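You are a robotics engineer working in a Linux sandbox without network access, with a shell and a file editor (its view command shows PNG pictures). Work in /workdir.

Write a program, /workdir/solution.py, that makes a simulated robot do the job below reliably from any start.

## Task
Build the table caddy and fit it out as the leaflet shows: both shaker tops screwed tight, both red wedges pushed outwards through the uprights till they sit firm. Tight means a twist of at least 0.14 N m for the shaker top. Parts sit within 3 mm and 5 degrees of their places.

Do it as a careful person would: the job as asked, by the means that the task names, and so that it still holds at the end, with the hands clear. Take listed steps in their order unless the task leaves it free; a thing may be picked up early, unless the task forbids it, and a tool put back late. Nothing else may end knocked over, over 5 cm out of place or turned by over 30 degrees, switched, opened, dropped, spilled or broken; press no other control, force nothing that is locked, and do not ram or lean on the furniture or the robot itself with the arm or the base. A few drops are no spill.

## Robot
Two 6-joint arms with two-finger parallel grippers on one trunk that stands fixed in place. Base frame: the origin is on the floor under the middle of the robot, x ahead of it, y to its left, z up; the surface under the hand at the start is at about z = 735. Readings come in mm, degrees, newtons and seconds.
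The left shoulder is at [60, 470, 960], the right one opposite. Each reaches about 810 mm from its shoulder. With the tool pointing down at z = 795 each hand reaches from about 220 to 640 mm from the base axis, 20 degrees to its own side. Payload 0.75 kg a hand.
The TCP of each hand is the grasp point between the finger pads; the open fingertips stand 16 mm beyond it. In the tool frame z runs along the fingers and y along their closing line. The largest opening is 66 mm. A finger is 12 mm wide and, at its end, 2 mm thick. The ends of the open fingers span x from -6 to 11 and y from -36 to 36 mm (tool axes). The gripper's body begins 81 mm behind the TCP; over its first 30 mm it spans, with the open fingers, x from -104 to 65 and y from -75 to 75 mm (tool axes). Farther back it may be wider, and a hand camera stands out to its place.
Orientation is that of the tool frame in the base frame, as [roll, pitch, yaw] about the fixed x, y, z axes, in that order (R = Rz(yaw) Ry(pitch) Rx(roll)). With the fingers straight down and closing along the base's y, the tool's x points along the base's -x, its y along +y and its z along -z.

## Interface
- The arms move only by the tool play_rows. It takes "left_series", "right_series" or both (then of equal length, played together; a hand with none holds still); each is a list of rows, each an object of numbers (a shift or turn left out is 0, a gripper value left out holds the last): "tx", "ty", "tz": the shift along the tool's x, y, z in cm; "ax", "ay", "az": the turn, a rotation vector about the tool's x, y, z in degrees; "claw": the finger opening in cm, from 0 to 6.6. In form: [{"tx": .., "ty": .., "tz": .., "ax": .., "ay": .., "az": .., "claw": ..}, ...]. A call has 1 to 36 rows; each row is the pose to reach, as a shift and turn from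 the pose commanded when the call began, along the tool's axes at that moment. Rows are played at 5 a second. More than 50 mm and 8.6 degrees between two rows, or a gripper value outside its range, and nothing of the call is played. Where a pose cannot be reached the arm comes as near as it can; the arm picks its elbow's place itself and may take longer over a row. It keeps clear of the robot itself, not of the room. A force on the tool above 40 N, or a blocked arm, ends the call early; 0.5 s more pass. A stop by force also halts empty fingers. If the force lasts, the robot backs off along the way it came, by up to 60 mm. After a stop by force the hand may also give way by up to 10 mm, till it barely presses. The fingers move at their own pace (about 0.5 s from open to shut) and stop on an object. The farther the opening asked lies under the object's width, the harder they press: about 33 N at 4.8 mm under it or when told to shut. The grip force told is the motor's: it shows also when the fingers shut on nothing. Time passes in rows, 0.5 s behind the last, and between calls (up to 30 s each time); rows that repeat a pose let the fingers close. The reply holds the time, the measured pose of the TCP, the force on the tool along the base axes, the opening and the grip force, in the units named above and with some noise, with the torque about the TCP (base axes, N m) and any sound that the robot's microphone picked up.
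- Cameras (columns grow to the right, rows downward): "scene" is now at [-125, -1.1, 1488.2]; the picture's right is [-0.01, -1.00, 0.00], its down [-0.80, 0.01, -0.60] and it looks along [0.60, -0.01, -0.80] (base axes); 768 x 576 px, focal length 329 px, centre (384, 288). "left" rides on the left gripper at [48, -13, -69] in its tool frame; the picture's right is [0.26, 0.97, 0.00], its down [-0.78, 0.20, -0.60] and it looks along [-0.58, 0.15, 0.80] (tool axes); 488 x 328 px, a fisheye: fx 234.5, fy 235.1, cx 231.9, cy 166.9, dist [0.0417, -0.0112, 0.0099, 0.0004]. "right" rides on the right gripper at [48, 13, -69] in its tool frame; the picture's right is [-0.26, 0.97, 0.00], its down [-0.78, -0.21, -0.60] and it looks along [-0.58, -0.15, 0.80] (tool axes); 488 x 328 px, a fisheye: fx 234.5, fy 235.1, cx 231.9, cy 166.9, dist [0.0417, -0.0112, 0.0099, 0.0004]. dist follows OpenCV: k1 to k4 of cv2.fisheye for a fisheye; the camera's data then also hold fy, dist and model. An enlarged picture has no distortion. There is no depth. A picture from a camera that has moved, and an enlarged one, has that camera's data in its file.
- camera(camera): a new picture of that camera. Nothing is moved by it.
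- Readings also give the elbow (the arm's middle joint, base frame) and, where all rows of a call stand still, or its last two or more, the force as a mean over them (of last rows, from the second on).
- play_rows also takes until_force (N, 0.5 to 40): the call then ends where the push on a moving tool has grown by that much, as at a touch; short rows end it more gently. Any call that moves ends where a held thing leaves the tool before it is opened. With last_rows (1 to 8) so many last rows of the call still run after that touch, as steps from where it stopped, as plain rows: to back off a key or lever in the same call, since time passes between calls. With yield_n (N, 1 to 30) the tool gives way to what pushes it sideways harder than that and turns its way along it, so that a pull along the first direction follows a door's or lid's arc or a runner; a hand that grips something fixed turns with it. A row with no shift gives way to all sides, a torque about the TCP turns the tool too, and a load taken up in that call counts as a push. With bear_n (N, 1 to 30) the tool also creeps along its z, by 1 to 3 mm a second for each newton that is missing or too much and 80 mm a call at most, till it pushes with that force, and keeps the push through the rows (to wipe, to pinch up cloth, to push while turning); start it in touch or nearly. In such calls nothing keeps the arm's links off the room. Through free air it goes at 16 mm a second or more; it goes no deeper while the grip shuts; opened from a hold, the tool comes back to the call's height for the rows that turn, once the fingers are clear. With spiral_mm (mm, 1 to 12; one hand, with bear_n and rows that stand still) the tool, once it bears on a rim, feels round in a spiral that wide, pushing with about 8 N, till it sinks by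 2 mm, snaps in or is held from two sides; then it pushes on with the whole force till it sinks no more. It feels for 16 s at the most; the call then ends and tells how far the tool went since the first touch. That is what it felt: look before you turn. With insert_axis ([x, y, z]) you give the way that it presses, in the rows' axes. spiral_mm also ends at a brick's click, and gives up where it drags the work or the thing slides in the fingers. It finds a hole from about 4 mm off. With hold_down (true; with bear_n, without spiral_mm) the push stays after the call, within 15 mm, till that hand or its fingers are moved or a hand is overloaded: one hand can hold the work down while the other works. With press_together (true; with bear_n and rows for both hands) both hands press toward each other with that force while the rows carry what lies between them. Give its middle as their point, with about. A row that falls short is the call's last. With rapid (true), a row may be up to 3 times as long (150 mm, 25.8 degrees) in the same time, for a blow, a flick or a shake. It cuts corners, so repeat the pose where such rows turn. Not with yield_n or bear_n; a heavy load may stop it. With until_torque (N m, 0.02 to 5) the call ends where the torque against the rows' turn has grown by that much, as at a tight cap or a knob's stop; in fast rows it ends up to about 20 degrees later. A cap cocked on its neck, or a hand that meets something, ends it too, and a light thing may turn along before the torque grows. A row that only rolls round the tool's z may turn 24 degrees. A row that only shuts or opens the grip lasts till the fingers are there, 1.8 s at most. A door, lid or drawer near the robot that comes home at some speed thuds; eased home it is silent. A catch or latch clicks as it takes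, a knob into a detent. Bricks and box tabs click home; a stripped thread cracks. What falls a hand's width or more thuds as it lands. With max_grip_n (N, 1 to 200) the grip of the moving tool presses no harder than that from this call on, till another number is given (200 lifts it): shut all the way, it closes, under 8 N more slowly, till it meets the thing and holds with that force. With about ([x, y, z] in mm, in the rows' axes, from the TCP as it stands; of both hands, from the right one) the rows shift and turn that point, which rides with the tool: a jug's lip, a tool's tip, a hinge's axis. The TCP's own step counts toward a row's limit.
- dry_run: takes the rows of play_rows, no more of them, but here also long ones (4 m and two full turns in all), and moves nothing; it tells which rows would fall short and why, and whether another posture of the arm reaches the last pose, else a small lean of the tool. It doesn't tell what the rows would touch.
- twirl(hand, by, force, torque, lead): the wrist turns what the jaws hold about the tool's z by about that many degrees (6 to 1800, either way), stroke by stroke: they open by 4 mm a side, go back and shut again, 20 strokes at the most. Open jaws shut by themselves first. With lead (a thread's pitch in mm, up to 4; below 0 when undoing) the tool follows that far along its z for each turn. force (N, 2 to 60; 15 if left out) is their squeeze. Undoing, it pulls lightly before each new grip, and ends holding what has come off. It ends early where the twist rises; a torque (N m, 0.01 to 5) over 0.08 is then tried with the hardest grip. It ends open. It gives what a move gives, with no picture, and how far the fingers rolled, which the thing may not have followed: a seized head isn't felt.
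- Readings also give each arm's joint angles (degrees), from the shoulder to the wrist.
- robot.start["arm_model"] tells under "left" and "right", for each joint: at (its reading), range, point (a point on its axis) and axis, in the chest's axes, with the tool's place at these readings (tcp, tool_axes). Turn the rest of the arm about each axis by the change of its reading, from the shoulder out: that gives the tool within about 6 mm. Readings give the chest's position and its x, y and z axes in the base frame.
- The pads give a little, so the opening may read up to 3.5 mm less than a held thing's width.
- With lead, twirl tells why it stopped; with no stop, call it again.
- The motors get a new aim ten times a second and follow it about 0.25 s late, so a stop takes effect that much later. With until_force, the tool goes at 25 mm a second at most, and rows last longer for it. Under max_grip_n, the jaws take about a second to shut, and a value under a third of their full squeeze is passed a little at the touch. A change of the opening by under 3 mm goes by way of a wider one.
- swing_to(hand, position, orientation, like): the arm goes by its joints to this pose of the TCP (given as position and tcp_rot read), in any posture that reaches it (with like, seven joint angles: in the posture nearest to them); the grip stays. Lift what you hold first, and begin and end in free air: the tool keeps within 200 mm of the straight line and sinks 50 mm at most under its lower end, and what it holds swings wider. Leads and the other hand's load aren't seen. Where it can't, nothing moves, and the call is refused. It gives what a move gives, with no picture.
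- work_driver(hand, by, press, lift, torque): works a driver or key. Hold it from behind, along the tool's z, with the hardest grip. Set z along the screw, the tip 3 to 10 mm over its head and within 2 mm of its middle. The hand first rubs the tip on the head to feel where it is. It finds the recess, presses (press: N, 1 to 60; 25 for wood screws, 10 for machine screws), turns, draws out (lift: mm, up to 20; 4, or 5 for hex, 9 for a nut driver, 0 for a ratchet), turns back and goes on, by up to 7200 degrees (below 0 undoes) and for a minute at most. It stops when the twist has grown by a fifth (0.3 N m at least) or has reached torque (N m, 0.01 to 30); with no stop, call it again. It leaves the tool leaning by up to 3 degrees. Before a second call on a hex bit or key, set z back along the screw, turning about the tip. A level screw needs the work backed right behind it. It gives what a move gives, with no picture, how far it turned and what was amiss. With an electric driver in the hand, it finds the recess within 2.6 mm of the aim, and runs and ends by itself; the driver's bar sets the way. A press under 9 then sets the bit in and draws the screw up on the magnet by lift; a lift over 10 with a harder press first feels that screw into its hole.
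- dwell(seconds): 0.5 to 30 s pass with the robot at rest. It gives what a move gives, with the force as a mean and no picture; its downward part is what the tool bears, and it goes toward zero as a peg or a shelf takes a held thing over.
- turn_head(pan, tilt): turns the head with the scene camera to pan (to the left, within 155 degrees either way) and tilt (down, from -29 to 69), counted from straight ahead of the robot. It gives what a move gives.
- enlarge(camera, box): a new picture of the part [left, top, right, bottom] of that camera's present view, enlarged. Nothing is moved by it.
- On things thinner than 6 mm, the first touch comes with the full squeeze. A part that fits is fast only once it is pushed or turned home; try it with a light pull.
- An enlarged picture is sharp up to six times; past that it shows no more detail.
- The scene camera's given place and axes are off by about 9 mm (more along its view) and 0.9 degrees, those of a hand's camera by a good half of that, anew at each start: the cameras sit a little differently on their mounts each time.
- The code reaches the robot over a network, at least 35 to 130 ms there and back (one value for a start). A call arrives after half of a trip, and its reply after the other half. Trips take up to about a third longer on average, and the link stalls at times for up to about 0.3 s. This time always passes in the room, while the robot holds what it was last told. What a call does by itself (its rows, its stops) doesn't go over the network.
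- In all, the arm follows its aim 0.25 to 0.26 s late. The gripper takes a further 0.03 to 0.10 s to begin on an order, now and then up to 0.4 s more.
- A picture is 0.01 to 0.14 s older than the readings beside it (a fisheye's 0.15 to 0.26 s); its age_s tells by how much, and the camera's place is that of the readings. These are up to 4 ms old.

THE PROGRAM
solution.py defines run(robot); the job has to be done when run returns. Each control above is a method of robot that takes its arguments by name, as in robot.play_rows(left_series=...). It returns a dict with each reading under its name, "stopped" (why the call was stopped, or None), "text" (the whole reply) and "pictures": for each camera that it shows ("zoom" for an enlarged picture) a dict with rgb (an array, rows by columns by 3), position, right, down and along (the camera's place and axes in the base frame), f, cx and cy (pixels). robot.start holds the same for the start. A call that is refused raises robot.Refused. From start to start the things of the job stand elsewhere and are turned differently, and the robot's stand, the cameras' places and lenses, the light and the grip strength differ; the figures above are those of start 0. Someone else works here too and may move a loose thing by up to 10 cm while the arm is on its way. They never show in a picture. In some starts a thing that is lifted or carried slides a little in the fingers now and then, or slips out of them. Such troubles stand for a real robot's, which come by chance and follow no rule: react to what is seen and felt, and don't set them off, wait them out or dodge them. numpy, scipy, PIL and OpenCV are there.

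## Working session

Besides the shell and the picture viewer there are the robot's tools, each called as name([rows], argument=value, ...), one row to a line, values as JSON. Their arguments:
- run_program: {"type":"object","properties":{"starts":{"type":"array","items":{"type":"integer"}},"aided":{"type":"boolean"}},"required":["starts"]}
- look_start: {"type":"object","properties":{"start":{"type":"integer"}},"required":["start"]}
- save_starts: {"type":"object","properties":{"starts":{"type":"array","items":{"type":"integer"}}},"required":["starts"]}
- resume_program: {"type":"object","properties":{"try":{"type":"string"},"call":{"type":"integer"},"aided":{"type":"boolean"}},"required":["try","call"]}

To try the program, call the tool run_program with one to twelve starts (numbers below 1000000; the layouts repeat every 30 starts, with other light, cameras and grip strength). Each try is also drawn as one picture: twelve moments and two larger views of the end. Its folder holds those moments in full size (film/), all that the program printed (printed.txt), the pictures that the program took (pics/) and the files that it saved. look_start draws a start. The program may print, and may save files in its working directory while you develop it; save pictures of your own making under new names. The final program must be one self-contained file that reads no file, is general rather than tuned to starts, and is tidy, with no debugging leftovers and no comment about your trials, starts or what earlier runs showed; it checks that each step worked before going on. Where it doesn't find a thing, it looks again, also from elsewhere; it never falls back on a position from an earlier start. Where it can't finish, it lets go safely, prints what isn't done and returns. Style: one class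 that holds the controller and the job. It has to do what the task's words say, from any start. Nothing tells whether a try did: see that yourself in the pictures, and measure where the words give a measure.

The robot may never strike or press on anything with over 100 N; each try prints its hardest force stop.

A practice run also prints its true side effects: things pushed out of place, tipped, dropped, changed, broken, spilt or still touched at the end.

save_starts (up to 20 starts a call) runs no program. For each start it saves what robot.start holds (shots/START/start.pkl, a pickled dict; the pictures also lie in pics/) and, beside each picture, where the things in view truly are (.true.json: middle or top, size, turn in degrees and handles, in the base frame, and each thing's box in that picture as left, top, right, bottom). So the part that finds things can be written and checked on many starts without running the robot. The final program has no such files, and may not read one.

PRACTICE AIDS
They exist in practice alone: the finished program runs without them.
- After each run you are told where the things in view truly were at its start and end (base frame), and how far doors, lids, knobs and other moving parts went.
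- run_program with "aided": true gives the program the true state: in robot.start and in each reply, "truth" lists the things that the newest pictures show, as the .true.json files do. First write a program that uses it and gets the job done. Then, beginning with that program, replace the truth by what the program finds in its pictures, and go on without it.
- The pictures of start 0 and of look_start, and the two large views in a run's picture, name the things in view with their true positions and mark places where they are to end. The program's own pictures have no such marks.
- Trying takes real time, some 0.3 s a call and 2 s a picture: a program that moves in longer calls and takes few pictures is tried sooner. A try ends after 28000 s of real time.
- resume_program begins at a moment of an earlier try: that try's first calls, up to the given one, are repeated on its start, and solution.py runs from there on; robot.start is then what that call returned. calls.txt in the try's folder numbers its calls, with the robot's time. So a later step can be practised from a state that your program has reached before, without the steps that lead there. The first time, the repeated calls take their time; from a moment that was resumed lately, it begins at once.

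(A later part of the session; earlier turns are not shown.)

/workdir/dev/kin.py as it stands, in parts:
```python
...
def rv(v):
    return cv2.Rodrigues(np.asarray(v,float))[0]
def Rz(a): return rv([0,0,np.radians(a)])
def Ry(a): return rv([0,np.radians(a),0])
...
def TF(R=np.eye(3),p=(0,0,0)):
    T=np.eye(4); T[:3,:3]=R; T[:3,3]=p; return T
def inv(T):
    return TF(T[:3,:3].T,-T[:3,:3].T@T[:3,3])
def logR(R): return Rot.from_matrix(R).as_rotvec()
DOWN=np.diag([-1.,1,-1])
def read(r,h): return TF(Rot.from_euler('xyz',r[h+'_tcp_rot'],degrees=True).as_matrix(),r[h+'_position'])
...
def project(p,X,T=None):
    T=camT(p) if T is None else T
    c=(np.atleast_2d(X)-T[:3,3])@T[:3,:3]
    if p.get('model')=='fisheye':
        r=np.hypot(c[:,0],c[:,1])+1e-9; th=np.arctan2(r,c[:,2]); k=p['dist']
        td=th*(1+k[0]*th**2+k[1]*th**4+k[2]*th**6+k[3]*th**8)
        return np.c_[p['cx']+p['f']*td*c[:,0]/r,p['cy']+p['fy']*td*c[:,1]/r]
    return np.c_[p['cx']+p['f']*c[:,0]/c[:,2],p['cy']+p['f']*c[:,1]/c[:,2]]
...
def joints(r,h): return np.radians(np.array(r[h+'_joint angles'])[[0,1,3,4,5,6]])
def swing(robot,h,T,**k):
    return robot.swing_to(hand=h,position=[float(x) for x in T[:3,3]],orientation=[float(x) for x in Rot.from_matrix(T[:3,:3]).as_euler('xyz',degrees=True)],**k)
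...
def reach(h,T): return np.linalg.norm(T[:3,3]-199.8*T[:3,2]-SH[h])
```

View /workdir/pics/m.png

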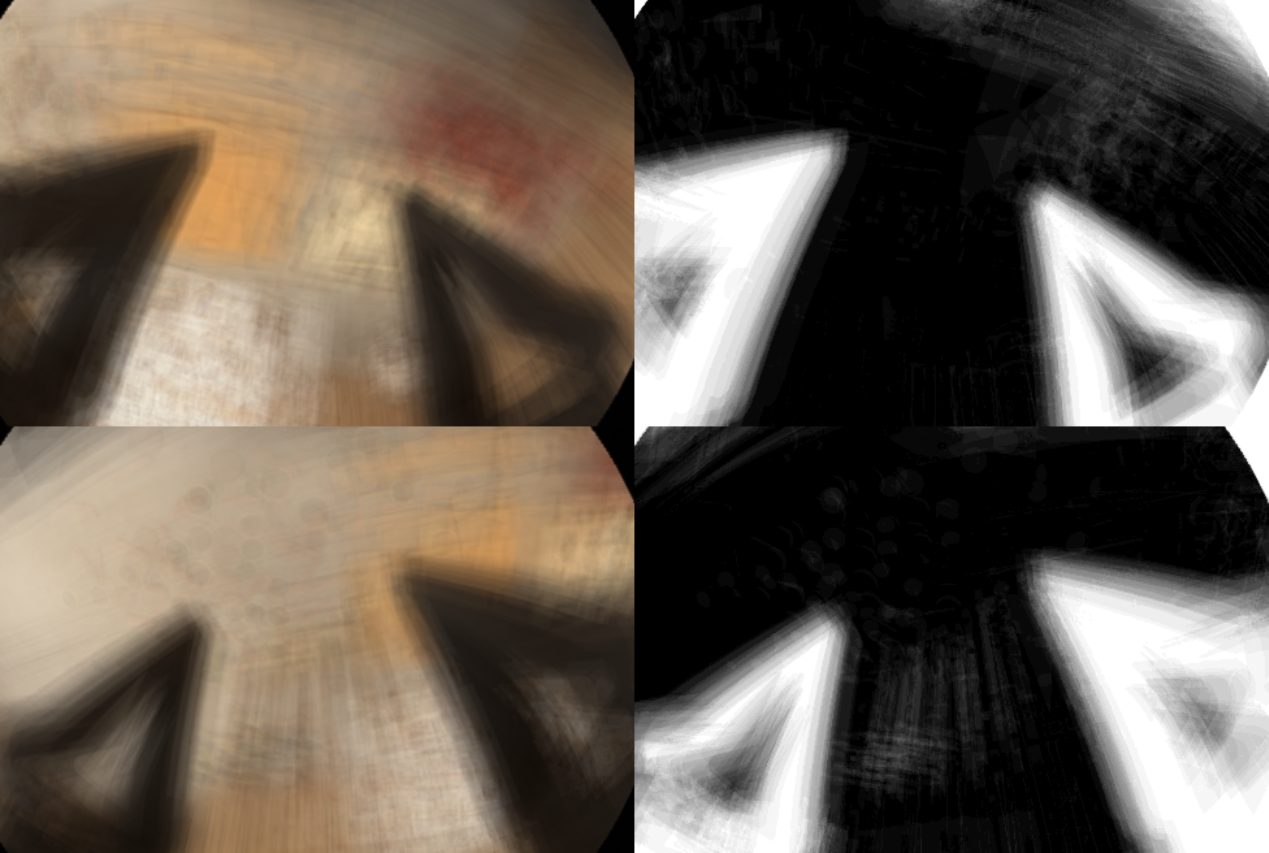

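View /workdir/pics/m2.png

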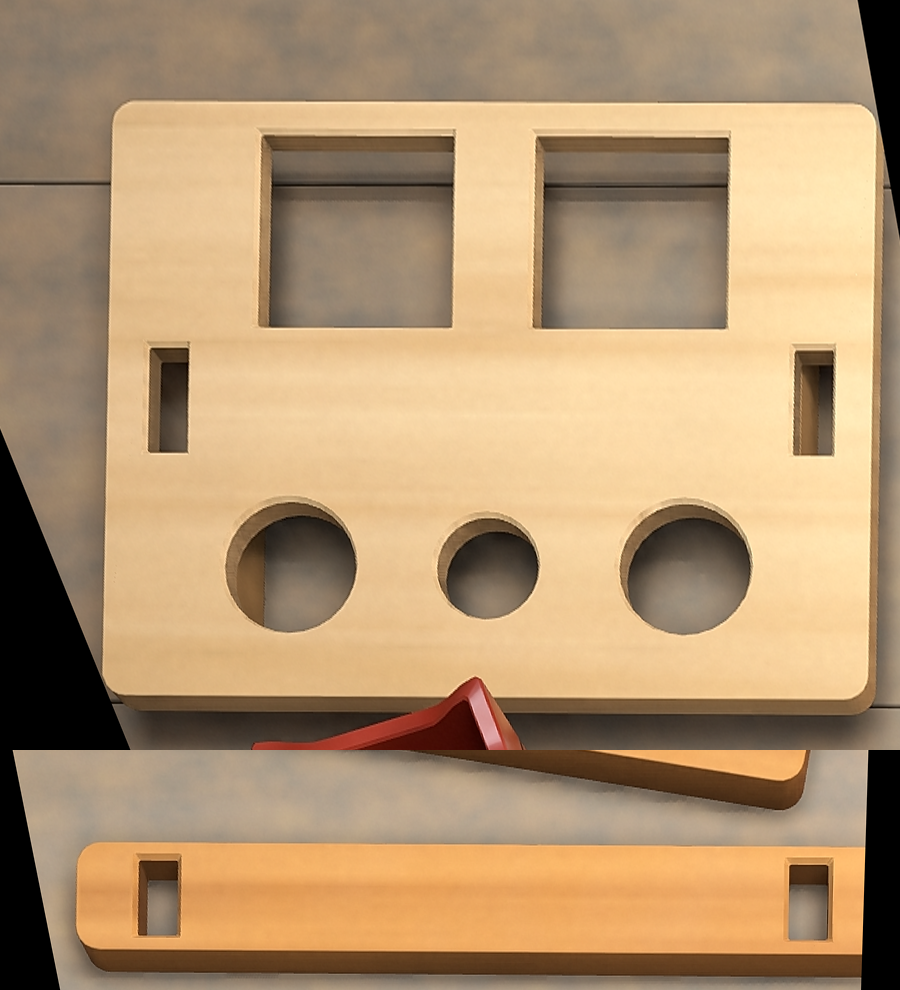

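```bash
cd /workdir && cat > dev/e3.py <<'E'
import time
def run(robot):
    out=[('start',robot.start)]
    rng=np.random.default_rng(int(abs(robot.start['left_position'][1]*10)))
    def keep(r,tag):
        out.append((tag,r)); return r
    keep(swing(robot,'left',TF(DOWN,[330,600,1100])),'m')
    keep(swing(robot,'right',TF(DOWN,[330,-700,1100])),'m')
    robot.turn_head(pan=0,tilt=48)
    r=keep(robot.camera(camera='scene'),'scene'); p=r['pictures']['scene']; T=r['truth']
    def zoom(X,w):
        u,v=project(p,X)[0]; h=w*.75
        keep(robot.enlarge(camera='scene',box=[u-w/2,v-h/2,u+w/2,v+h/2]),'szoom')
    for y in (370,0,-370): zoom([450,y,770],768*p['f']/1300)
    for t in T:
        if max(t['size'])>100: zoom(t['centre'],128)
    cen={t['name']:np.array(t['centre']) for t in T}
    for h,sg in (('left',1),('right',-1)):
        keep(swing(robot,h,TF(Ry(25)@DOWN,[450,sg*380,1050])),'m')
        for c in (6.6,4.5,2.5,1.0,0):
            t0=time.time()
            r=keep(robot.play_rows(**{h+'_series':[{'claw':c}]*3}),'m')
            t1=time.time()
            keep(robot.enlarge(camera=h,box=[72,8,392,328]),'fing_'+h)
            print(c,r[h+'_gripper_width'],list(r['pictures']),t1-t0,time.time()-t1)
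        robot.play_rows(**{h+'_series':[{'claw':6.6}]*3})
        n=0
        while n<22:
            aim=cen['caddy base']+[-40,sg*40,0] if (h=='right' or n%2) else cen['pierced plate']
            R=Rz(rng.uniform(-180,180))@Ry(-rng.uniform(0,45)); R=R@DOWN@Rz(rng.uniform(-180,180))
            X=aim-rng.uniform(300,420)*(R@[-.58,.15*sg,.8])-R@[48,-13*sg,-69]+R@[-60,0,0]
            G=TF(R,X)
            if not 300<reach(h,G)<590 or X[2]<1010 or X[0]<230 or X[0]>650: continue
            try: r=swing(robot,h,G)
            except robot.Refused: continue
            r['cmd']=G; keep(r,'m'); n+=1
            keep(robot.dwell(seconds=0.5),'m')
            keep(robot.enlarge(camera=h,box=[82,0,382,300]),'hand_'+h)
            if n in (5,15):
                for k in range(10):
                    d=rng.normal(size=3)*(0.15 if k<5 else 0.5); a=rng.normal(size=3)*(0.4 if k<5 else 1.5)
                    r=robot.play_rows(**{h+'_series':[dict(tx=d[0],ty=d[1],tz=d[2],ax=a[0],ay=a[1],az=a[2])]*3})
                    G=G@TF(rv(np.radians(a)),d*10); r['cmd']=G; keep(r,'m')
                    keep(robot.enlarge(camera=h,box=[82,0,382,300]),'hand_'+h)
        keep(swing(robot,h,TF(DOWN,[330,sg*650,1100])),'m')
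    pickle.dump(out,open('out.pkl','wb'))
    print('\n'*3+' '*2500)
E
cat dev/kin.py dev/e3.py > solution.py
```

```text
(no output)
```

run_program(starts=[10,2,9], aided=true)

```text
start 10: the program ran to its end; ended at 234 s after 252 calls; force stops 0; side effects: none; picture: runs/008_start10/film.png
truly, at the start (base frame, mm): caddy base middle [508.0, 21.0, 743.0], turned -87.0 degrees; pierced plate middle [515.0, 300.0, 755.0], turned -90.0 degrees; handle bar middle [318.0, -85.0, 742.0], turned -91.0 degrees; dark upright middle [570.0, -210.0, 852.0], turned -90.0 degrees; red wedge middle [638.0, -469.0, 743.0], turned -137.0 degrees; lacquered holder middle [342.0, 245.0, 794.0], turned 15.0 degrees; spice shaker middle [641.0, -169.0, 772.0], turned 91.0 degrees; dark upright middle [570.0, -290.0, 852.0], turned -90.0 degrees; red wedge middle [410.0, -171.0, 743.0], turned -112.0 degrees; lacquered holder middle [327.0, 378.0, 794.0], turned 117.0 degrees; spice shaker middle [762.0, -287.0, 772.0], turned 34.0 degrees; toothpick pot middle [623.0, -401.0, 766.0], turned 53.0 degrees; shaker top middle [426.0, -414.0, 743.0], turned 70.0 degrees; shaker top middle [409.0, -271.0, 743.0], turned -114.0 degrees
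truly, at the end (base frame, mm): caddy base middle [508.0, 21.0, 743.0], turned -87.0 degrees; pierced plate middle [515.0, 300.0, 755.0], turned -90.0 degrees; handle bar middle [318.0, -85.0, 742.0], turned -91.0 degrees; dark upright middle [570.0, -210.0, 852.0], turned -90.0 degrees; red wedge middle [638.0, -469.0, 743.0], turned -137.0 degrees; lacquered holder middle [342.0, 245.0, 794.0], turned 15.0 degrees; spice shaker middle [641.0, -169.0, 772.0], turned 91.0 degrees; dark upright middle [570.0, -290.0, 852.0], turned -90.0 degrees; red wedge middle [410.0, -171.0, 743.0], turned -112.0 degrees; lacquered holder middle [327.0, 378.0, 794.0], turned 117.0 degrees; spice shaker middle [762.0, -287.0, 772.0], turned 34.0 degrees; toothpick pot middle [623.0, -401.0, 766.0], turned 53.0 degrees; shaker top middle [426.0, -414.0, 743.0], turned 70.0 degrees; shaker top middle [409.0, -271.0, 743.0], turned -114.0 degrees

start 2: the program ran to its end; ended at 234 s after 252 calls; force stops 0; side effects: none; picture: runs/008_start2/film.png
truly, at the start (base frame, mm): caddy base middle [457.0, -4.0, 743.0], turned -11.0 degrees; pierced plate middle [465.0, 300.0, 755.0], turned -90.0 degrees; handle bar middle [229.0, -36.0, 742.0], turned 93.0 degrees; dark upright middle [520.0, -210.0, 852.0], turned -90.0 degrees; red wedge middle [348.0, -434.0, 743.0], turned -71.0 degrees; lacquered holder middle [290.0, 257.0, 794.0], turned -178.0 degrees; spice shaker middle [616.0, -321.0, 772.0], turned 138.0 degrees; dark upright middle [520.0, -290.0, 852.0], turned -90.0 degrees; red wedge middle [539.0, -380.0, 743.0], turned 153.0 degrees; lacquered holder middle [300.0, 454.0, 794.0], turned 170.0 degrees; spice shaker middle [346.0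, -327.0, 772.0], turned -36.0 degrees; toothpick pot middle [329.0, -236.0, 766.0], turned 45.0 degrees; shaker top middle [259.0, -461.0, 743.0], turned 41.0 degrees; shaker top middle [498.0, -441.0, 743.0], turned 27.0 degrees
truly, at the end (base frame, mm): caddy base middle [457.0, -4.0, 743.0], turned -11.0 degrees; pierced plate middle [465.0, 300.0, 755.0], turned -90.0 degrees; handle bar middle [229.0, -36.0, 742.0], turned 93.0 degrees; dark upright middle [520.0, -210.0, 852.0], turned -90.0 degrees; red wedge middle [348.0, -434.0, 743.0], turned -71.0 degrees; lacquered holder middle [290.0, 257.0, 794.0], turned -178.0 degrees; spice shaker middle [616.0, -321.0, 772.0], turned 138.0 degrees; dark upright middle [520.0, -290.0, 852.0], turned -90.0 degrees; red wedge middle [539.0, -380.0, 743.0], turned 153.0 degrees; lacquered holder middle [300.0, 454.0, 794.0], turned 170.0 degrees; spice shaker middle [346.0, -327.0, 772.0], turned -36.0 degrees; toothpick pot middle [329.0, -236.0, 766.0], turned 45.0 degrees; shaker top middle [259.0, -461.0, 743.0], turned 41.0 degrees; shaker top middle [498.0, -441.0, 743.0], turned 27.0 degrees

start 9: the program ran to its end; ended at 253 s after 252 calls; force stops 0; side effects: none; picture: runs/008_start9/film.png
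truly, at the start (base frame, mm): caddy base middle [522.0, -65.0, 743.0], turned 87.0 degrees; pierced plate middle [515.0, 250.0, 755.0], turned -90.0 degrees; handle bar middle [323.0, -82.0, 742.0], turned -77.0 degrees; dark upright middle [570.0, -260.0, 852.0], turned -90.0 degrees; red wedge middle [664.0, -374.0, 743.0], turned 111.0 degrees; lacquered holder middle [348.0, 237.0, 794.0], turned 153.0 degrees; spice shaker middle [499.0, -239.0, 772.0], turned 165.0 degrees; dark upright middle [570.0, -340.0, 852.0], turned -90.0 degrees; red wedge middle [399.0, -273.0, 743.0], turned 113.0 degrees; lacquered holder middle [343.0, 397.0, 794.0], turned 44.0 degrees; spice shaker middle [548.0, -487.0, 772.0], turned 100.0 degrees; toothpick pot middle [302.0, -391.0, 766.0], turned 167.0 degrees; shaker top middle [377.0, -357.0, 743.0], turned -106.0 degrees; shaker top middle [330.0, -524.0, 743.0], turned 79.0 degrees; leaflet middle [767.0, 51.0, 868.0], turned -88.0 degrees
truly, at the end (base frame, mm): caddy base middle [522.0, -65.0, 743.0], turned 87.0 degrees; pierced plate middle [515.0, 250.0, 755.0], turned -90.0 degrees; handle bar middle [323.0, -82.0, 742.0], turned -77.0 degrees; dark upright middle [570.0, -260.0, 852.0], turned -90.0 degrees; red wedge middle [664.0, -374.0, 743.0], turned 111.0 degrees; lacquered holder middle [348.0, 237.0, 794.0], turned 153.0 degrees; spice shaker middle [499.0, -239.0, 772.0], turned 165.0 degrees; dark upright middle [570.0, -340.0, 852.0], turned -90.0 degrees; red wedge middle [399.0, -273.0, 743.0], turned 113.0 degrees; lacquered holder middle [343.0, 397.0, 794.0], turned 44.0 degrees; spice shaker middle [548.0, -487.0, 772.0], turned 100.0 degrees; toothpick pot middle [302.0, -391.0, 766.0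], turned 167.0 degrees; shaker top middle [377.0, -357.0, 743.0], turned -106.0 degrees; shaker top middle [330.0, -524.0, 743.0], turned 79.0 degrees
```

```bash
cd /workdir; head -12 runs/008_start10/printed.txt; df -h /workdir | tail -1; du -sh runs; python3 - <<'E'
import sys; sys.path.insert(0,'/workdir/dev')
from kin import *
D=pickle.load(open('/workdir/runs/008_start10/out.pkl','rb'))
k=0
for tag,r in D:
    if 'cmd' in r and k<20:
        h='left'; T=read(r,h); G=r['cmd']; k+=1
        print(T[:3,3]-G[:3,3],np.degrees(logR(T[:3,:3]@G[:3,:3].T)),np.degrees(joints(r,h)),r[h+'_ft_force'],r['stopped'])
ims=[r['pictures']['zoom']['rgb'] for t,r in D if t.startswith('fing_r')]
print([ (r['pictures']['zoom']['f'],r['pictures']['zoom']['cx'],r['pictures']['zoom']['cy']) for t,r in D if t.startswith('fing_r')][0])
g=np.hstack([ims[0],ims[2],ims[4]]); g=(255*(g/255)**0.6).astype(np.uint8)
cv2.imwrite('/workdir/pics/m.png',g[:,:,::-1])
E
```

```text
6.6 65.9 [] 0.5460278987884521 0.8805434703826904
4.5 44.9 [] 0.565645694732666 0.7264389991760254
2.5 25.1 [] 0.5715658664703369 1.0112180709838867
1.0 9.9 [] 0.6145308017730713 0.7956371307373047
0 0.0 [] 0.5312111377716064 0.6986334323883057
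6.6 65.9 [] 0.3433513641357422 0.7003633975982666
4.5 44.9 [] 0.39343905448913574 0.8332192897796631
2.5 25.1 [] 0.4017200469970703 0.6221342086791992
1.0 9.9 [] 0.43648242950439453 0.5845272541046143
0 0.0 [] 0.4038834571838379 0.5771801471710205


/dev/vda        252G  1.9G   80G   3% /
463M	runs
[  0.49   0.89 -14.02] [0.41 1.82 0.53] [  19.9   10.4   86.7  -15.5   68.5 -130.7] [5.8, -2.7, 1.5] None
[-3.48 -0.69 -8.51] [ 0.68  0.95 -0.47] [  46.6   26.6   64.2  -18.1   77.2 -115.8] [-4.6, 5.8, -2.6] None
[-0.87  2.12 -7.73] [0.26 0.82 0.5 ] [   8.    27.8   59.    -2.6   88.2 -137.4] [-4.9, 0.4, -1.7] None
[  2.23  -0.66 -15.76] [ 1.1   1.41 -0.25] [ 43.   27.6  63.3   0.1  96.1 -28.9] [6.4, -6.1, -0.1] None
[-0.25 -1.83 -9.58] [-0.06  1.83 -0.03] [  10.5   -7.5  113.3   -5.2   45.5 -138. ] [4.2, -0.6, 0.7] None
[-0.95 -0.69 -9.67] [ 0.15  1.74 -0.23] [  10.4   -8.1  114.    -4.9   44.6 -139. ] [3.9, -1.6, 0.3] None
[-0.95 -0.97 -9.77] [ 0.34  1.52 -0.04] [  10.4   -8.1  114.6   -5.3   43.6 -138.9] [4.4, -0.9, 0.6] None
[-3.01  0.45 -7.16] [0.17 0.96 0.05] [  10.1   -8.1  114.4   -4.9   43.7 -139.6] [-4.5, 0.6, -2.0] None
[-3.59  1.22 -6.73] [0.18 1.14 0.12] [  10.6   -8.   113.7   -5.4   44.3 -138.3] [-3.2, 2.0, -1.0] None
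[-1.22  1.16 -5.69] [ 0.33  1.24 -0.04] [  11.2   -8.   114.2   -6.4   43.4 -137.1] [1.7, -0.4, 1.8] None
[-0.5   1.91 -9.46] [0.62 1.58 0.09] [  11.5   -8.5  117.5   -6.2   38.3 -136.6] [4.3, -0.4, 0.0] None
[ -1.87  -1.33 -11.64] [ 0.39  1.6  -0.26] [  10.9   -8.9  117.5   -4.1   39.4 -137.8] [1.4, -1.7, -2.4] None
[ 0.11  0.78 -9.02] [0.33 1.57 0.13] [  11.1   -8.9  117.7   -6.7   39.4 -136.1] [4.3, -1.0, 0.2] None
[-0.75 -1.04 -9.33] [ 0.29  1.49 -0.04] [   9.5   -8.9  117.9   -3.1   38.5 -143.8] [4.3, -0.6, 0.2] None
[-0.57 -0.08 -9.91] [0.35 1.53 0.07] [  10.6  -10.6  120.1   -5.    36.3 -138.8] [5.1, -0.1, 0.5] None
[-0.02  1.74 -9.71] [ 0.62  0.64 -0.13] [ 29.   38.7  44.4  30.6  81.9 116.6] [-9.3, 5.2, -2.5] None
[  2.2   -2.05 -18.99] [-0.12  2.04  0.23] [   1.1   37.1   47.9    3.   100.7 -122. ] [11.7, 0.0, 2.0] None
[ -0.95  -1.24 -15.41] [ 1.23  1.69 -0.46] [ 39.8  25.3  66.7  -2.9  91.9 -55.1] [6.9, -5.6, 1.5] None
[  2.04  -1.44 -14.07] [ 0.7   1.31 -0.33] [25.2 21.1 69.1  8.  98.9 29. ] [7.1, -3.1, 1.0] None
[-0.49  1.1  -8.79] [0.34 1.14 0.37] [  41.6   37.2   44.2  -11.8   89.3 -123.9] [-7.8, 7.1, -3.1] None
(255.4, 243.6, 241.4)
```

View /workdir/pics/m.png

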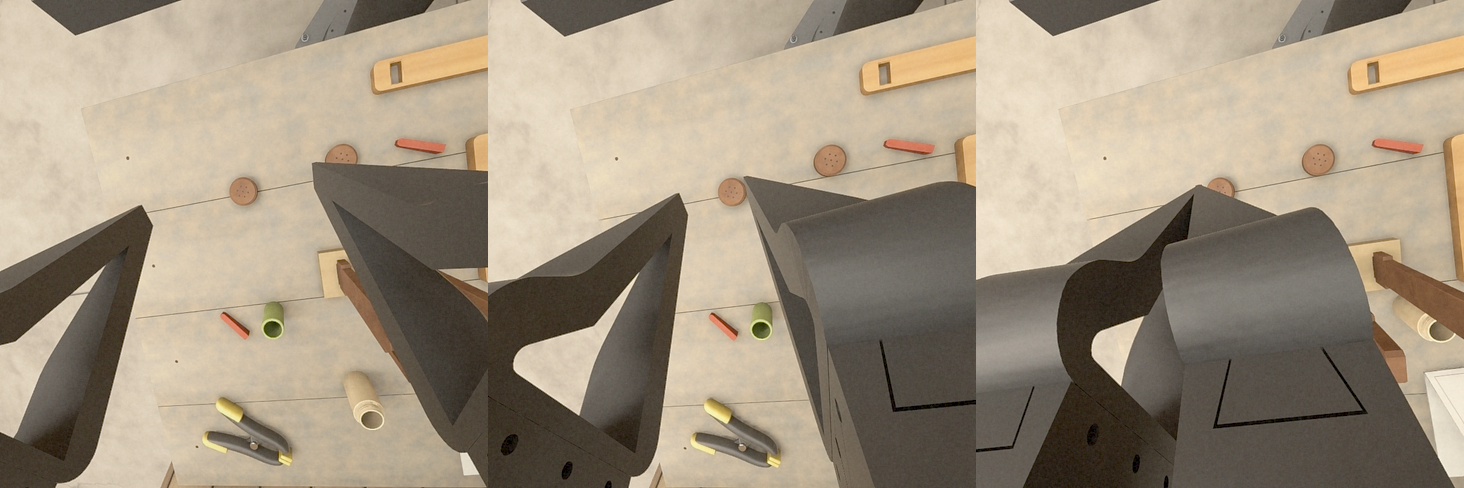

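```bash
mkdir -p /workdir/src && cd /workdir && cat > src/a_geom.py <<'E'
"""Builds the table caddy of the leaflet and fits it out.

Parts are found and followed by fitting their edges to enlarged pictures. The
same fits calibrate the cameras and the arms while the job goes on. Lengths are
in mm, poses are 4 x 4 matrices in a frame in which the table top is level.
"""
import itertools
from types import SimpleNamespace as Record

import cv2
import numpy as np
from scipy.spatial import ConvexHull
from scipy.spatial.transform import Rotation

TABLE = 735.0
X, Y, Z = np.eye(3)


# ---------------------------------------------------------------- poses

def norm(v):
    return np.linalg.norm(v, axis=-1)


def unit(v):
    v = np.asarray(v, float)
    return v / (norm(v)[..., None] + 1e-12)


def rotation(vector):
    return cv2.Rodrigues(np.asarray(vector, float))[0]


def rotation_vector(matrix):
    return Rotation.from_matrix(matrix[..., :3, :3]).as_rotvec()


def pose(matrix=np.eye(3), place=(0, 0, 0)):
    result = np.eye(4)
    result[:3, :3] = matrix[:3, :3]
    result[:3, 3] = place
    return result


def shift(*vector):
    return pose(place=np.ravel(vector))


def turn(axis, degrees):
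    return pose(rotation(np.asarray(axis) * np.radians(degrees)))


def inverse(p):
    return pose(p[:3, :3].T, -p[:3, :3].T @ p[:3, 3])


def apply(p, points):
    return np.asarray(points) @ p[:3, :3].T + p[:3, 3]


def local(p, points):
    return (np.asarray(points) - p[:3, 3]) @ p[:3, :3]


def skew(v):
    return np.array([[0, -v[2], v[1]], [v[2], 0, -v[0]], [-v[1], v[0], 0]])


def twisted(p, twist, pivot=None):
    """The pose shifted by twist[:3] and turned by twist[3:] about the pivot."""
    pivot = p[:3, 3] if pivot is None else pivot
    spin = rotation(twist[3:])
    return pose(spin @ p[:3, :3], pivot + spin @ (p[:3, 3] - pivot) + twist[:3])


def twist_between(start, end):
    return np.r_[end[:3, 3] - start[:3, 3], rotation_vector(end[:3, :3] @ start[:3, :3].T)]


def gap(start, end):
    """Distance and angle in degrees between two poses."""
    twist = twist_between(start, end)
    return norm(twist[:3]), np.degrees(norm(twist[3:]))


def heading(p):
    return np.degrees(np.arctan2(p[1, 0], p[0, 0]))


def lean(p):
    return np.degrees(np.arccos(np.clip(p[2, 2], -1, 1)))


E
cat > src/c_vision.py <<'E'
# ---------------------------------------------------------------- pictures

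BINS = 8


def camera_pose(picture):
    u, _, v = np.linalg.svd(np.c_[picture["right"], picture["down"], picture["along"]])
    return pose(u @ v, picture["position"])


def make_view(picture):
    """A picture prepared for the search for edges."""
    lab = cv2.cvtColor(picture["rgb"].astype(np.float32) / 255, cv2.COLOR_RGB2Lab)
    lab = cv2.GaussianBlur(lab, (0, 0), 0.8) * np.float32([1, 1.3, 1.3])
    return Record(rgb=picture["rgb"], lab=lab, size=np.array(lab.shape[1::-1]), distances=None,
                  focal=np.array([picture["f"], picture.get("fy", picture["f"])]),
                  centre=np.array([picture["cx"], picture["cy"]]) - 0.5,
                  bend=picture.get("dist") if picture.get("model") == "fisheye" else None)


def project(view, points):
    """Pixels of points given in the camera's axes."""
    if view.bend is None:
        return view.centre + view.focal * points[..., :2] / np.maximum(points[..., 2:], 1.0)
    radius = norm(points[..., :2])[..., None] + 1e-9
    angle = np.arctan2(radius, points[..., 2:])
    angle = angle * (1 + sum(k * angle ** (2 * i + 2) for i, k in enumerate(view.bend)))
    return view.centre + view.focal * points[..., :2] * angle / radius


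def in_picture(view, pixels, border=3):
    return np.all((pixels > border) & (pixels < view.size - 1 - border), axis=-1)


def edge_distances(view):
    """For each edge direction, the distance from every pixel to such an edge."""
    if view.distances is None:
        gx = cv2.Sobel(view.lab, cv2.CV_32F, 1, 0, scale=0.125)
        gy = cv2.Sobel(view.lab, cv2.CV_32F, 0, 1, scale=0.125)
        xx, yy, xy = (gx * gx).sum(2), (gy * gy).sum(2), (gx * gy).sum(2)
        angle, strength = 0.5 * np.arctan2(2 * xy, xx - yy), np.sqrt(xx + yy)
        low = max(0.9, 3.0 * float(np.median(strength[::4, ::4])))
        edges = cv2.Canny((100 * strength * np.cos(angle)).astype(np.int16),
                          (100 * strength * np.sin(angle)).astype(np.int16),
                          100 * low, 180 * low, L2gradient=True) > 0
        turns = angle[edges] / np.pi * BINS
        view.distances = np.empty((BINS,) + edges.shape, np.float32)
        for k in range(BINS):
            free = np.ones(edges.shape, np.uint8)
            free[edges] = np.abs((turns - k + BINS / 2) % BINS - BINS / 2) > 0.95
            view.distances[k] = np.minimum(cv2.distanceTransform(free, cv2.DIST_L2, 3), 300)
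    return view.distances


def edge_nearness(view, pixels, normals, scale):
    """Near 1 where an edge with that normal lies within about scale pixels."""
    bins = np.rint(np.arctan2(normals[..., 1], normals[..., 0]) / np.pi * BINS).astype(int) % BINS
    at = np.clip(np.rint(pixels), 0, view.size - 1).astype(int)
    distance = edge_distances(view)[bins, at[..., 1], at[..., 0]]
    return np.where(in_picture(view, pixels, 0), 1 / (1 + (distance / scale) ** 2), 0.3)


def edges_across(view, pixels, normals, reach):
    """Offsets and strengths (0 to 1) of the edges met along each normal."""
    steps = np.arange(-reach - 2, reach + 3, dtype=np.float32)
    along = normals[:, ::-1] * [1, -1]
    profile = 0
    for side in (-1.5, 0, 1.5):
        grid = (pixels + side * along)[:, None] + steps[:, None] * normals[:, None]
        profile = profile + cv2.remap(view.lab, grid.astype(np.float32), None, cv2.INTER_LINEAR,
                                      borderMode=cv2.BORDER_REPLICATE) / 3
    slope = norm(profile[:, 2:] - profile[:, :-2]) / 2
    before, here, after = slope[:, :-2], slope[:, 1:-1], slope[:, 2:]
    peak = (here >= before) & (here > after)
    fine = np.where(peak, 0.5 * (after - before) / np.maximum(2 * here - before - after, 1e-6), 0)
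    clear = np.maximum(here - 0.6, 0) ** 2
    return steps[2:-2] + fine, peak * clear / (clear + 1.0)


def solid_length(shape, points, eye):
    """How much of the shape lies on the way from each point to the eye."""
    total = np.zeros(len(points))
    rays = eye - points
    nearest = np.clip(((shape.centre - points) * rays).sum(1) / (rays * rays).sum(1), 0, 1)
    near = np.flatnonzero(norm(points + nearest[:, None] * rays - shape.centre) < shape.radius)
    for sign, planes in shape.pieces if len(near) else ():
        slope = rays[near] @ planes[:, :3].T
        slope[np.abs(slope) < 1e-9] = 1e-9
        crossing = -(points[near] @ planes[:, :3].T + planes[:, 3]) / slope
        first = np.maximum(np.where(slope < 0, crossing, 0).max(1), 0)
        last = np.minimum(np.where(slope > 0, crossing, 1).min(1), 1)
        total[near] += sign * np.maximum(last - first, 0)
    return total * norm(rays)


def in_sight(points, eye, blockers):
    """Which points are hidden from the eye by none of the (shape, pose) pairs."""
    free = np.ones(len(points), bool)
    for shape, place in blockers:
        free[free] = solid_length(shape, local(place, points[free]), local(place, eye)) < 0.4
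    return free


def outline(shape, eye):
    """Points, directions and weights of the edges that an eye in the shape's frame sees."""
    rows = [shape.edges]
    for radius, low, high in shape.barrels:
        spread = np.arccos(min(radius / max(norm(eye[:2]), 1e-6), 1))
        heights = np.arange(low + 1, high - 0.5, 2.0)
        for angle in np.arctan2(eye[1], eye[0]) + np.array([spread, -spread]):
            side = np.tile([radius * np.cos(angle), radius * np.sin(angle), 0, 0, 0, 1, 1], (len(heights), 1))
            side[:, 2] = heights
            rows.append(side)
    rows = np.vstack(rows)
    rows = rows[solid_length(shape, rows[:, :3], eye) < 0.4]
    return rows[:, :3], rows[:, 3:6], rows[:, 6]


# ---------------------------------------------------------------- fitting

def spread(mm, degrees):
    """The doubt of a pose: its columns are twists of one standard deviation."""
    deviations = np.r_[np.broadcast_to(mm, 3), np.radians(np.broadcast_to(degrees, 3))]
    return np.diag(deviations)[:, deviations > 0]


def frame(start, doubt=np.zeros((6, 0)), pivot=None, carrier=None):
    """A pose to be fitted. It also follows whatever its carrier is found to do."""
    return Record(start=start, pose=start, doubt=doubt, carrier=carrier,
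                  pivot=start[:3, 3] if pivot is None else pivot)


def sighting(view, camera, shape, body, blockers=()):
    """A shape in a picture; camera and body are frames, blockers (shape, frame) pairs."""
    return Record(view=view, camera=camera, shape=shape, body=body, blockers=blockers,
                  count=0, match=0.0)


def motion_at(item, point):
    """How the unknowns move a frame, as twists about the given point."""
    motion = item.motion.copy()
    motion[:3] -= skew(point - item.pivot) @ motion[3:]
    return motion


def link_frames(sightings):
    """Numbers the unknowns of all frames; returns the frames, carriers first, and the count."""
    frames = []

    def add(item):
        if item is not None and not any(item is known for known in frames):
            add(item.carrier)
            frames.append(item)

    for seen in sightings:
        for item in [seen.camera, seen.body] + [body for _, body in seen.blockers]:
            add(item)
    total, first = sum(item.doubt.shape[1] for item in frames), 0
    for item in frames:
        item.columns = slice(first, first + item.doubt.shape[1])
        first = item.columns.stop
        item.motion = np.zeros((6, total)) if item.carrier is None else motion_at(item.carrier, item.pivot)
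        item.motion[:, item.columns] = item.doubt
    return frames, total


def set_frames(frames, unknowns):
    for item in frames:
        item.pose = item.start
        if item.doubt.shape[1]:
            item.pose = twisted(item.start, item.doubt @ unknowns[item.columns], item.pivot)
        if item.carrier is not None:
            item.pose = item.carrier.pose @ inverse(item.carrier.start) @ item.pose


def choose_edges(seen):
    eye = seen.camera.pose[:3, 3]
    points, directions, weights = outline(seen.shape, local(seen.body.pose, eye))
    world = apply(seen.body.pose, points)
    ahead = local(seen.camera.pose, world)
    slant = norm(np.cross(directions @ seen.body.pose[:3, :3].T, unit(world - eye)))
    keep = (ahead[:, 2] > 8) & in_picture(seen.view, project(seen.view, ahead)) & (slant > 0.2)
    keep[keep] = in_sight(world[keep], eye, [(shape, body.pose) for shape, body in seen.blockers
                                             if body is not seen.body])
    seen.points, seen.directions, seen.weights = points[keep], directions[keep], (weights * slant)[keep]


def linearise(seen):
    """Pixels and normals of a sighting's edges, and how the unknowns move the pixels."""
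    camera, body = seen.camera.pose, seen.body.pose
    world = apply(body, seen.points)
    ahead = local(camera, world)
    pixels = project(seen.view, ahead)
    slope = np.stack([(project(seen.view, ahead + 0.01 * row) - pixels) * 100 for row in camera[:3, :3]], 2)
    along = unit(np.einsum("nij,nj->ni", slope, seen.directions @ body[:3, :3].T))
    motion = motion_at(seen.body, body[:3, 3]) - motion_at(seen.camera, body[:3, 3])
    by_twist = np.concatenate([slope, np.cross((world - body[:3, 3])[:, None], slope)], 2)
    return pixels, along[:, ::-1] * [1, -1], by_twist @ motion


def search(sightings, frames, unknowns):
    """Finds the unknowns roughly, by drawing samples ever closer round the best ones."""
    random = np.random.default_rng(0)
    root = 1.3 * np.eye(len(unknowns))
    stride = max(1, sum(len(seen.points) for seen in sightings) // 260)
    for stage in range(14):
        set_frames(frames, unknowns)
        steps = random.standard_normal((1500 if stage == 0 else 500, len(unknowns))) @ root.T
        steps[0] = 0
        score, weight, widest = 0, 1e-9, 0
        for seen in sightings:
            every = max(1, min(stride, len(seen.points) // 40))
            pixels, normals, slope = (a[::every] for a in linearise(seen))
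            moves = (steps @ slope.reshape(-1, len(unknowns)).T).reshape(len(steps), -1, 2)
            width = np.sqrt((moves[:50] ** 2).mean())
            weights = seen.weights[::every]
            score = score + edge_nearness(seen.view, pixels + moves, normals, max(1.5, 0.25 * width)) @ weights
            weight, widest = weight + weights.sum(), max(widest, width)
        score = score / weight - 0.002 * ((unknowns + steps) ** 2).sum(1)
        best = steps[np.argsort(-score)[:30]]
        share = np.exp(-np.arange(len(best)) / 10)
        offsets = (best - best[0]) * np.sqrt(share / share.sum())[:, None]
        root = np.linalg.cholesky(0.45 * offsets.T @ offsets + 0.08 * root @ root.T)
        unknowns = unknowns + best[0]
        if widest < 1.5:
            break
    return unknowns


def refine(sightings, frames, unknowns, blurs):
    """Draws the edges onto those in the pictures; returns the unknowns and their precision."""
    precision = np.eye(len(unknowns))
    for blur in blurs:
        set_frames(frames, unknowns)
        precision, pull = np.eye(len(unknowns)), -unknowns
        for seen in sightings:
            pixels, normals, slope = linearise(seen)
            offsets, strengths = edges_across(seen.view, pixels, normals, int(3 * blur + 1))
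            belief = strengths * np.exp(-0.5 * (offsets / blur) ** 2)
            found = belief.sum(1)
            seen.misses = (belief * offsets).sum(1) / (found + 1e-9)
            seen.found = found / (found + 0.1)
            trust = seen.weights * seen.found
            trust = trust / (0.3 + trust.sum() / 150)
            rows = np.einsum("ni,nij->nj", normals, slope)
            precision = precision + (rows.T * trust) @ rows
            pull = pull + rows.T @ (trust * seen.misses)
            seen.count = float(seen.weights.sum())
            seen.match = float(seen.weights ** 2 @ (found > 0.12) / (seen.weights ** 2).sum())
        unknowns = unknowns + np.linalg.solve(precision, pull)
    set_frames(frames, unknowns)
    return unknowns, precision


def fit(sightings, wide=True):
    """Fits all frames of the sightings. Returns the share of edges found and the covariance."""
    frames, total = link_frames(sightings)
    unknowns = np.zeros(total)

    def usable():
        set_frames(frames, unknowns)
        for seen in sightings:
            choose_edges(seen)
            seen.count = seen.match = 0.0
        return [seen for seen in sightings if len(seen.points) > 5]

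    shown = usable()
    if wide and shown:
        unknowns = search(shown, frames, unknowns)
        shown = usable()
    unknowns, _ = refine(shown, frames, unknowns, (2.5, 2.0, 1.6, 1.3))
    shown = usable()
    unknowns, precision = refine(shown, frames, unknowns, (1.1, 0.9, 0.7, 0.7))
    count = sum(seen.count for seen in shown)
    return Record(count=count, match=sum(seen.match * seen.count for seen in shown) / (count + 1e-9),
                  covariance=np.linalg.inv(precision), surprise=float(norm(unknowns)))


E
cat > src/b_shapes.py <<'E'
# ---------------------------------------------------------------- shapes

def new_shape():
    """Edges and barrels are what a camera sees; convex pieces, added or cut out, what hides."""
    return Record(edges=np.zeros((0, 7)), barrels=[], pieces=[], corners=np.zeros((0, 3)))


def rectangle(length, width, z, x=0.0, y=0.0):
    return np.array([[x + a * length / 2, y + b * width / 2, z] for a, b in ((1, 1), (-1, 1), (-1, -1), (1, -1))])


def circle(radius, z, x=0.0, y=0.0, sides=40):
    angles = np.arange(sides) * 2 * np.pi / sides
    return np.c_[x + radius * np.cos(angles), y + radius * np.sin(angles), np.full(sides, z)]


def rounded(length, width, radius, z):
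    middles = rectangle(length - 2 * radius, width - 2 * radius, z)
    return np.array([middle + radius * np.array([np.cos(a), np.sin(a), 0]) for k, middle in enumerate(middles)
                     for a in (k + np.linspace(0, 1, 5)) * np.pi / 2])


def add_line(shape, points, step, weight=1.0, closed=True):
    points = np.asarray(points, float)
    for start, end in zip(points, np.roll(points, -1, 0) if closed else points[1:]):
        length = norm(end - start)
        count = max(1, int(length / step + 0.5))
        if length > 0.8:
            places = start + np.outer((np.arange(count) + 0.5) / count, end - start)
            shape.edges = np.vstack([shape.edges, np.c_[places, np.tile([*unit(end - start), weight], (count, 1))]])


def add_piece(shape, sign, *rings):
    hull = ConvexHull(np.vstack(rings))
    shape.pieces.append((sign, np.unique(hull.equations.round(6), axis=0)))
    if sign > 0:
        shape.corners = np.vstack([shape.corners, hull.points[hull.vertices]])
        shape.centre = (shape.corners.min(0) + shape.corners.max(0)) / 2
        shape.radius = norm(shape.corners - shape.centre).max()


def add_hole(shape, ring, thickness, bevel, step=2.5):
    """A hole through a board, bevelled at the top; ring(wider, z) gives its outline."""
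    bottom, throat, mouth = ring(0, 0), ring(0, thickness - bevel), ring(bevel, thickness)
    for points, weight in ((bottom, 0.7), (throat, 1.0), (mouth, 0.6)):
        add_line(shape, points, step, weight)
    add_piece(shape, -1, bottom, throat)
    add_piece(shape, -1, throat, mouth)


def add_slot(shape, length, width, x, y, thickness, bevel):
    add_hole(shape, lambda more, z: rectangle(length + 2 * more, width + 2 * more, z, x, y), thickness, bevel)


def add_bore(shape, radius, x, y, thickness, bevel):
    add_hole(shape, lambda more, z: circle(radius + more, z, x, y), thickness, bevel, 9)


def board(length, width, thickness, corner, slot, bevel, post=108):
    shape = new_shape()
    bottom, top = rounded(length, width, corner, 0), rounded(length, width, corner, thickness)
    add_line(shape, bottom, 5)
    add_line(shape, top, 5)
    add_piece(shape, 1, bottom, top)
    for x in (-post, post):
        add_slot(shape, *slot, x, 0, thickness, bevel)
    return shape


E
cat > dev/lib.py <<'E'
import glob,pickle,sys,time
for _f in sorted(glob.glob('/workdir/src/[a-y]_*.py')):
    exec(compile(open(_f).read(),_f,'exec'))
np.set_printoptions(precision=2,suppress=True,linewidth=170)
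def draw(sightings,view=None,scale=1,crop=None):
    view=view or sightings[0].view
    im=cv2.resize(view.rgb[:,:,::-1],None,fx=scale,fy=scale,interpolation=cv2.INTER_CUBIC).copy()
    allp=[]
    for s in sightings:
        if s.view is not view or len(s.points)<=5: continue
        px=(project(view,local(s.camera.pose,apply(s.body.pose,s.points)))+0.5)*scale-0.5
        allp.append(px)
        fo=getattr(s,'found',None)
        if fo is None or len(fo)!=len(px): fo=np.ones(len(px))
        for p,f in zip(px,fo):
            cv2.circle(im,(int(p[0]*16),int(p[1]*16)),12,(0,255,0) if f>0.5 else (255,0,255),-1,cv2.LINE_AA,4)
    if crop and allp:
        a=np.vstack(allp); lo=np.maximum(a.min(0)-crop,0).astype(int); hi=(a.max(0)+crop).astype(int)
        im=im[lo[1]:hi[1],lo[0]:hi[0]]
    return im
def grid(ims,cols,name='/workdir/pics/m.png'):
    H=max(i.shape[0] for i in ims); W=max(i.shape[1] for i in ims); o=[]
    for i in ims:
        c=np.zeros((H,W,3),np.uint8); c[:i.shape[0],:i.shape[1]]=i; o.append(c)
    while len(o)%cols: o.append(o[0]*0)
    cv2.imwrite(name,np.vstack([np.hstack(o[r:r+cols]) for r in range(0,len(o),cols)]))
def tpose(t): return shift(t['centre'][0],t['centre'][1],t['foot_top_z'][0])@turn(Z,t['yaw'])
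def fitdims(groups,makers,params,free,iters=4,sig=3.0,blurs=(1.2,0.8,0.7)):
    """groups: lists of sightings with .key ; makers[key](params)->shape. Gauss-Newton on dims with poses eliminated."""
    from scipy.spatial import cKDTree
    state=[]
    for g in groups:
        fr,n=link_frames(g)
        z=np.zeros(n)
        for f in fr:
            if f.doubt.shape[1] and f.carrier is None:
                D=f.pose@inverse(f.start); tw=np.r_[apply(D,f.pivot)-f.pivot,rotation_vector(D)]
                z[f.columns]=np.linalg.lstsq(f.doubt,tw,rcond=None)[0]
        state.append(z)
    p0=dict(params)
    for it in range(iters):
        sh={k:m(params) for k,m in makers.items()}
        dsh=[{k:m({**params,n:params[n]+1e-3}) for k,m in makers.items()} for n in free]
        H=np.eye(len(free))/sig**2; b=np.array([p0[n]-params[n] for n in free])/sig**2; ms=[]
        for gi,g in enumerate(groups):
            fr,n=link_frames(g); set_frames(fr,state[gi])
            for s in g:
                if getattr(s,'key',None) in sh: s.shape=sh[s.key]
                choose_edges(s)
            g=[s for s in g if len(s.points)>5]
            z,_=refine(g,fr,state[gi],blurs); state[gi]=z
            refine(g,fr,z,blurs[-1:]); set_frames(fr,z)
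            A=np.zeros((n+len(free),)*2); A[:n,:n]=np.eye(n); c=np.r_[-z,np.zeros(len(free))]
            for s in g:
                px,nr,sl=linearise(s); rows=np.einsum('ni,nij->nj',nr,sl); J=np.zeros((len(px),len(free)))
                if getattr(s,'key',None) in sh:
                    eye=local(s.body.pose,s.camera.pose[:3,3])
                    def pts(x): return outline(Record(**{**vars(x),'pieces':[]}),eye)[0]
                    P=pts(s.shape); idx=cKDTree(P).query(s.points)[1]
                    for j,d in enumerate(dsh):
                        Q=pts(d[s.key])
                        if len(Q)!=len(P) or np.abs(Q-P).max()==0: continue
                        J[:,j]=((project(s.view,local(s.camera.pose,apply(s.body.pose,Q[idx])))-px)*nr).sum(1)*1e3
                R=np.c_[rows,J]; w=s.weights*s.found
                A+=(R.T*w)@R; c+=R.T@(w*s.misses); ms.append(s.match)
            K=np.linalg.solve(A[:n,:n],A[:n,n:]) if n else np.zeros((0,len(free)))
            H+=A[n:,n:]-A[n:,:n]@K; b+=c[n:]-K.T@c[:n]
        d=np.linalg.solve(H,b)
        for nme,x in zip(free,d): params[nme]+=x
    sd=np.sqrt(np.diag(np.linalg.inv(H)))
    print('match %.2f'%np.mean(ms),' '.join('%s=%.2f(%.2f)'%(n,params[n],s) for n,s in zip(free,sd)))
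E
cat > dev/t1.py <<'E'
from lib import *
P=dict(bc=8,bl=13,bw=31,bb=1.5,post=108,pc=8,pl=13,pw=36,pb=1.5,sq=64,su=46,sv=58,ru=66,rv=-56,rr=22,mr=17,hc=8,hl=13,hw=25,hb=1.5,BL=256,BW=200,BT=16,PT=8)
def plate(p):
    s=board(256,200,p['PT'],p['pc'],(p['pl'],p['pw']),p['pb'],p['post'])
    for g in(-1,1):
        add_slot(s,p['sq'],p['sq'],g*p['su'],p['sv'],p['PT'],p['pb']); add_bore(s,p['rr'],g*p['ru'],p['rv'],p['PT'],p['pb'])
    add_bore(s,p['mr'],0,p['rv'],p['PT'],p['pb']); return s
M={'caddy base':lambda p:board(p['BL'],p['BW'],p['BT'],p['bc'],(p['bl'],p['bw']),p['bb'],p['post']),'pierced plate':plate,'handle bar':lambda p:board(270,36,14,p['hc'],(p['hl'],p['hw']),p['hb'],p['post'])}
if __name__=='__main__':
  G=[]
  for st in (10,9,2):
    D=pickle.load(open(f'/workdir/runs/008_start{st}/out.pkl','rb'))
    T=[r for t,r in D if t=='scene'][0]['truth']
    pics=[r['pictures']['zoom'] for t,r in D if t=='szoom']
    V=[make_view(p) for p in pics[:6]]
    cam=frame(camera_pose(pics[0]),spread(8,0.8))
    S=[]
    for t in T:
        if t['name'] in M:
            b=frame(tpose(t),spread([.3,.3,0],[0,0,.3]) if t['name']!='pierced plate' else np.zeros((6,0))); sh=M[t['name']](P)
            for v in V[3:]:
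                s=sighting(v,cam,sh,b); s.key=t['name']; S.append(s)
    t0=time.time(); r=fit(S); print(st,time.time()-t0,r.match,r.count,twist_between(cam.start,cam.pose)*[1,1,1,57.3,57.3,57.3],[round(s.match,2) for s in S])
    G.append(S)
  for k in range(2): fitdims(G,M,P,list(P))
  for S in G: cam=S[0].camera; print(twist_between(cam.start,cam.pose)*[1,1,1,57.3,57.3,57.3],[round(s.match,2) for s in S])
  S=G[0]; grid([draw(S,S[1].view,2)],1)
E
cd dev && python3 t1.py
```

```text
10 0.366685152053833 0.8332978702732425 1709.6802634886308 [-11.41   8.77  12.73   0.43  -0.45   0.84] [0.98, 0.0, 1.0, 0.87, 0.73, 0.0, 0.0, 0.0, 0.93]
9 0.2995610237121582 0.8558297202904264 1664.9312056684607 [  0.46  -2.26 -11.1   -0.76   0.75   0.64] [0.99, 0.0, 1.0, 0.0, 0.77, 0.0, 0.98, 0.0, 0.93]
2 0.28270387649536133 0.7870303578414637 1703.169077618946 [-13.78   7.42  -0.42   0.41  -0.87   0.24] [0.99, 0.0, 1.0, 0.99, 0.77, 0.0, 0.0, 0.0, 0.48]
match 0.93 bc=7.75(0.19) bl=12.51(0.07) bw=30.46(0.11) bb=1.38(0.05) post=108.08(0.03) pc=7.85(0.21) pl=13.24(0.06) pw=35.37(0.11) pb=1.09(0.02) sq=64.86(0.04) su=46.03(0.03) sv=57.26(0.04) ru=66.04(0.04) rv=-55.80(0.04) rr=21.96(0.03) mr=16.95(0.04) hc=8.27(0.22) hl=13.15(0.07) hw=25.09(0.10) hb=1.48(0.05) BL=255.91(0.09) BW=199.82(0.08) BT=15.31(0.06) PT=6.97(0.05)
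match 0.93 bc=7.75(0.19) bl=12.51(0.07) bw=30.46(0.11) bb=1.38(0.05) post=108.08(0.03) pc=7.84(0.21) pl=13.24(0.06) pw=35.37(0.11) pb=1.09(0.02) sq=64.86(0.04) su=46.03(0.03) sv=57.26(0.04) ru=66.04(0.04) rv=-55.80(0.04) rr=21.96(0.03) mr=16.95(0.04) hc=8.28(0.22) hl=13.15(0.07) hw=25.09(0.10) hb=1.48(0.05) BL=255.91(0.09) BW=199.82(0.08) BT=15.31(0.06) PT=6.96(0.05)
[-9.38  8.37 13.7   0.44 -0.3   0.87] [0.98, 0.0, 1.0, 0.95, 0.9, 0.0, 0.0, 0.0, 0.95]
[  2.41  -2.46 -10.13  -0.78   0.91   0.69] [0.99, 0.0, 1.0, 0.0, 0.88, 0.0, 0.98, 0.0, 0.93]
[-12.4    7.62   0.11   0.39  -0.76   0.26] [0.99, 0.0, 1.0, 1.0, 0.92, 0.0, 0.0, 0.0, 0.48]
```

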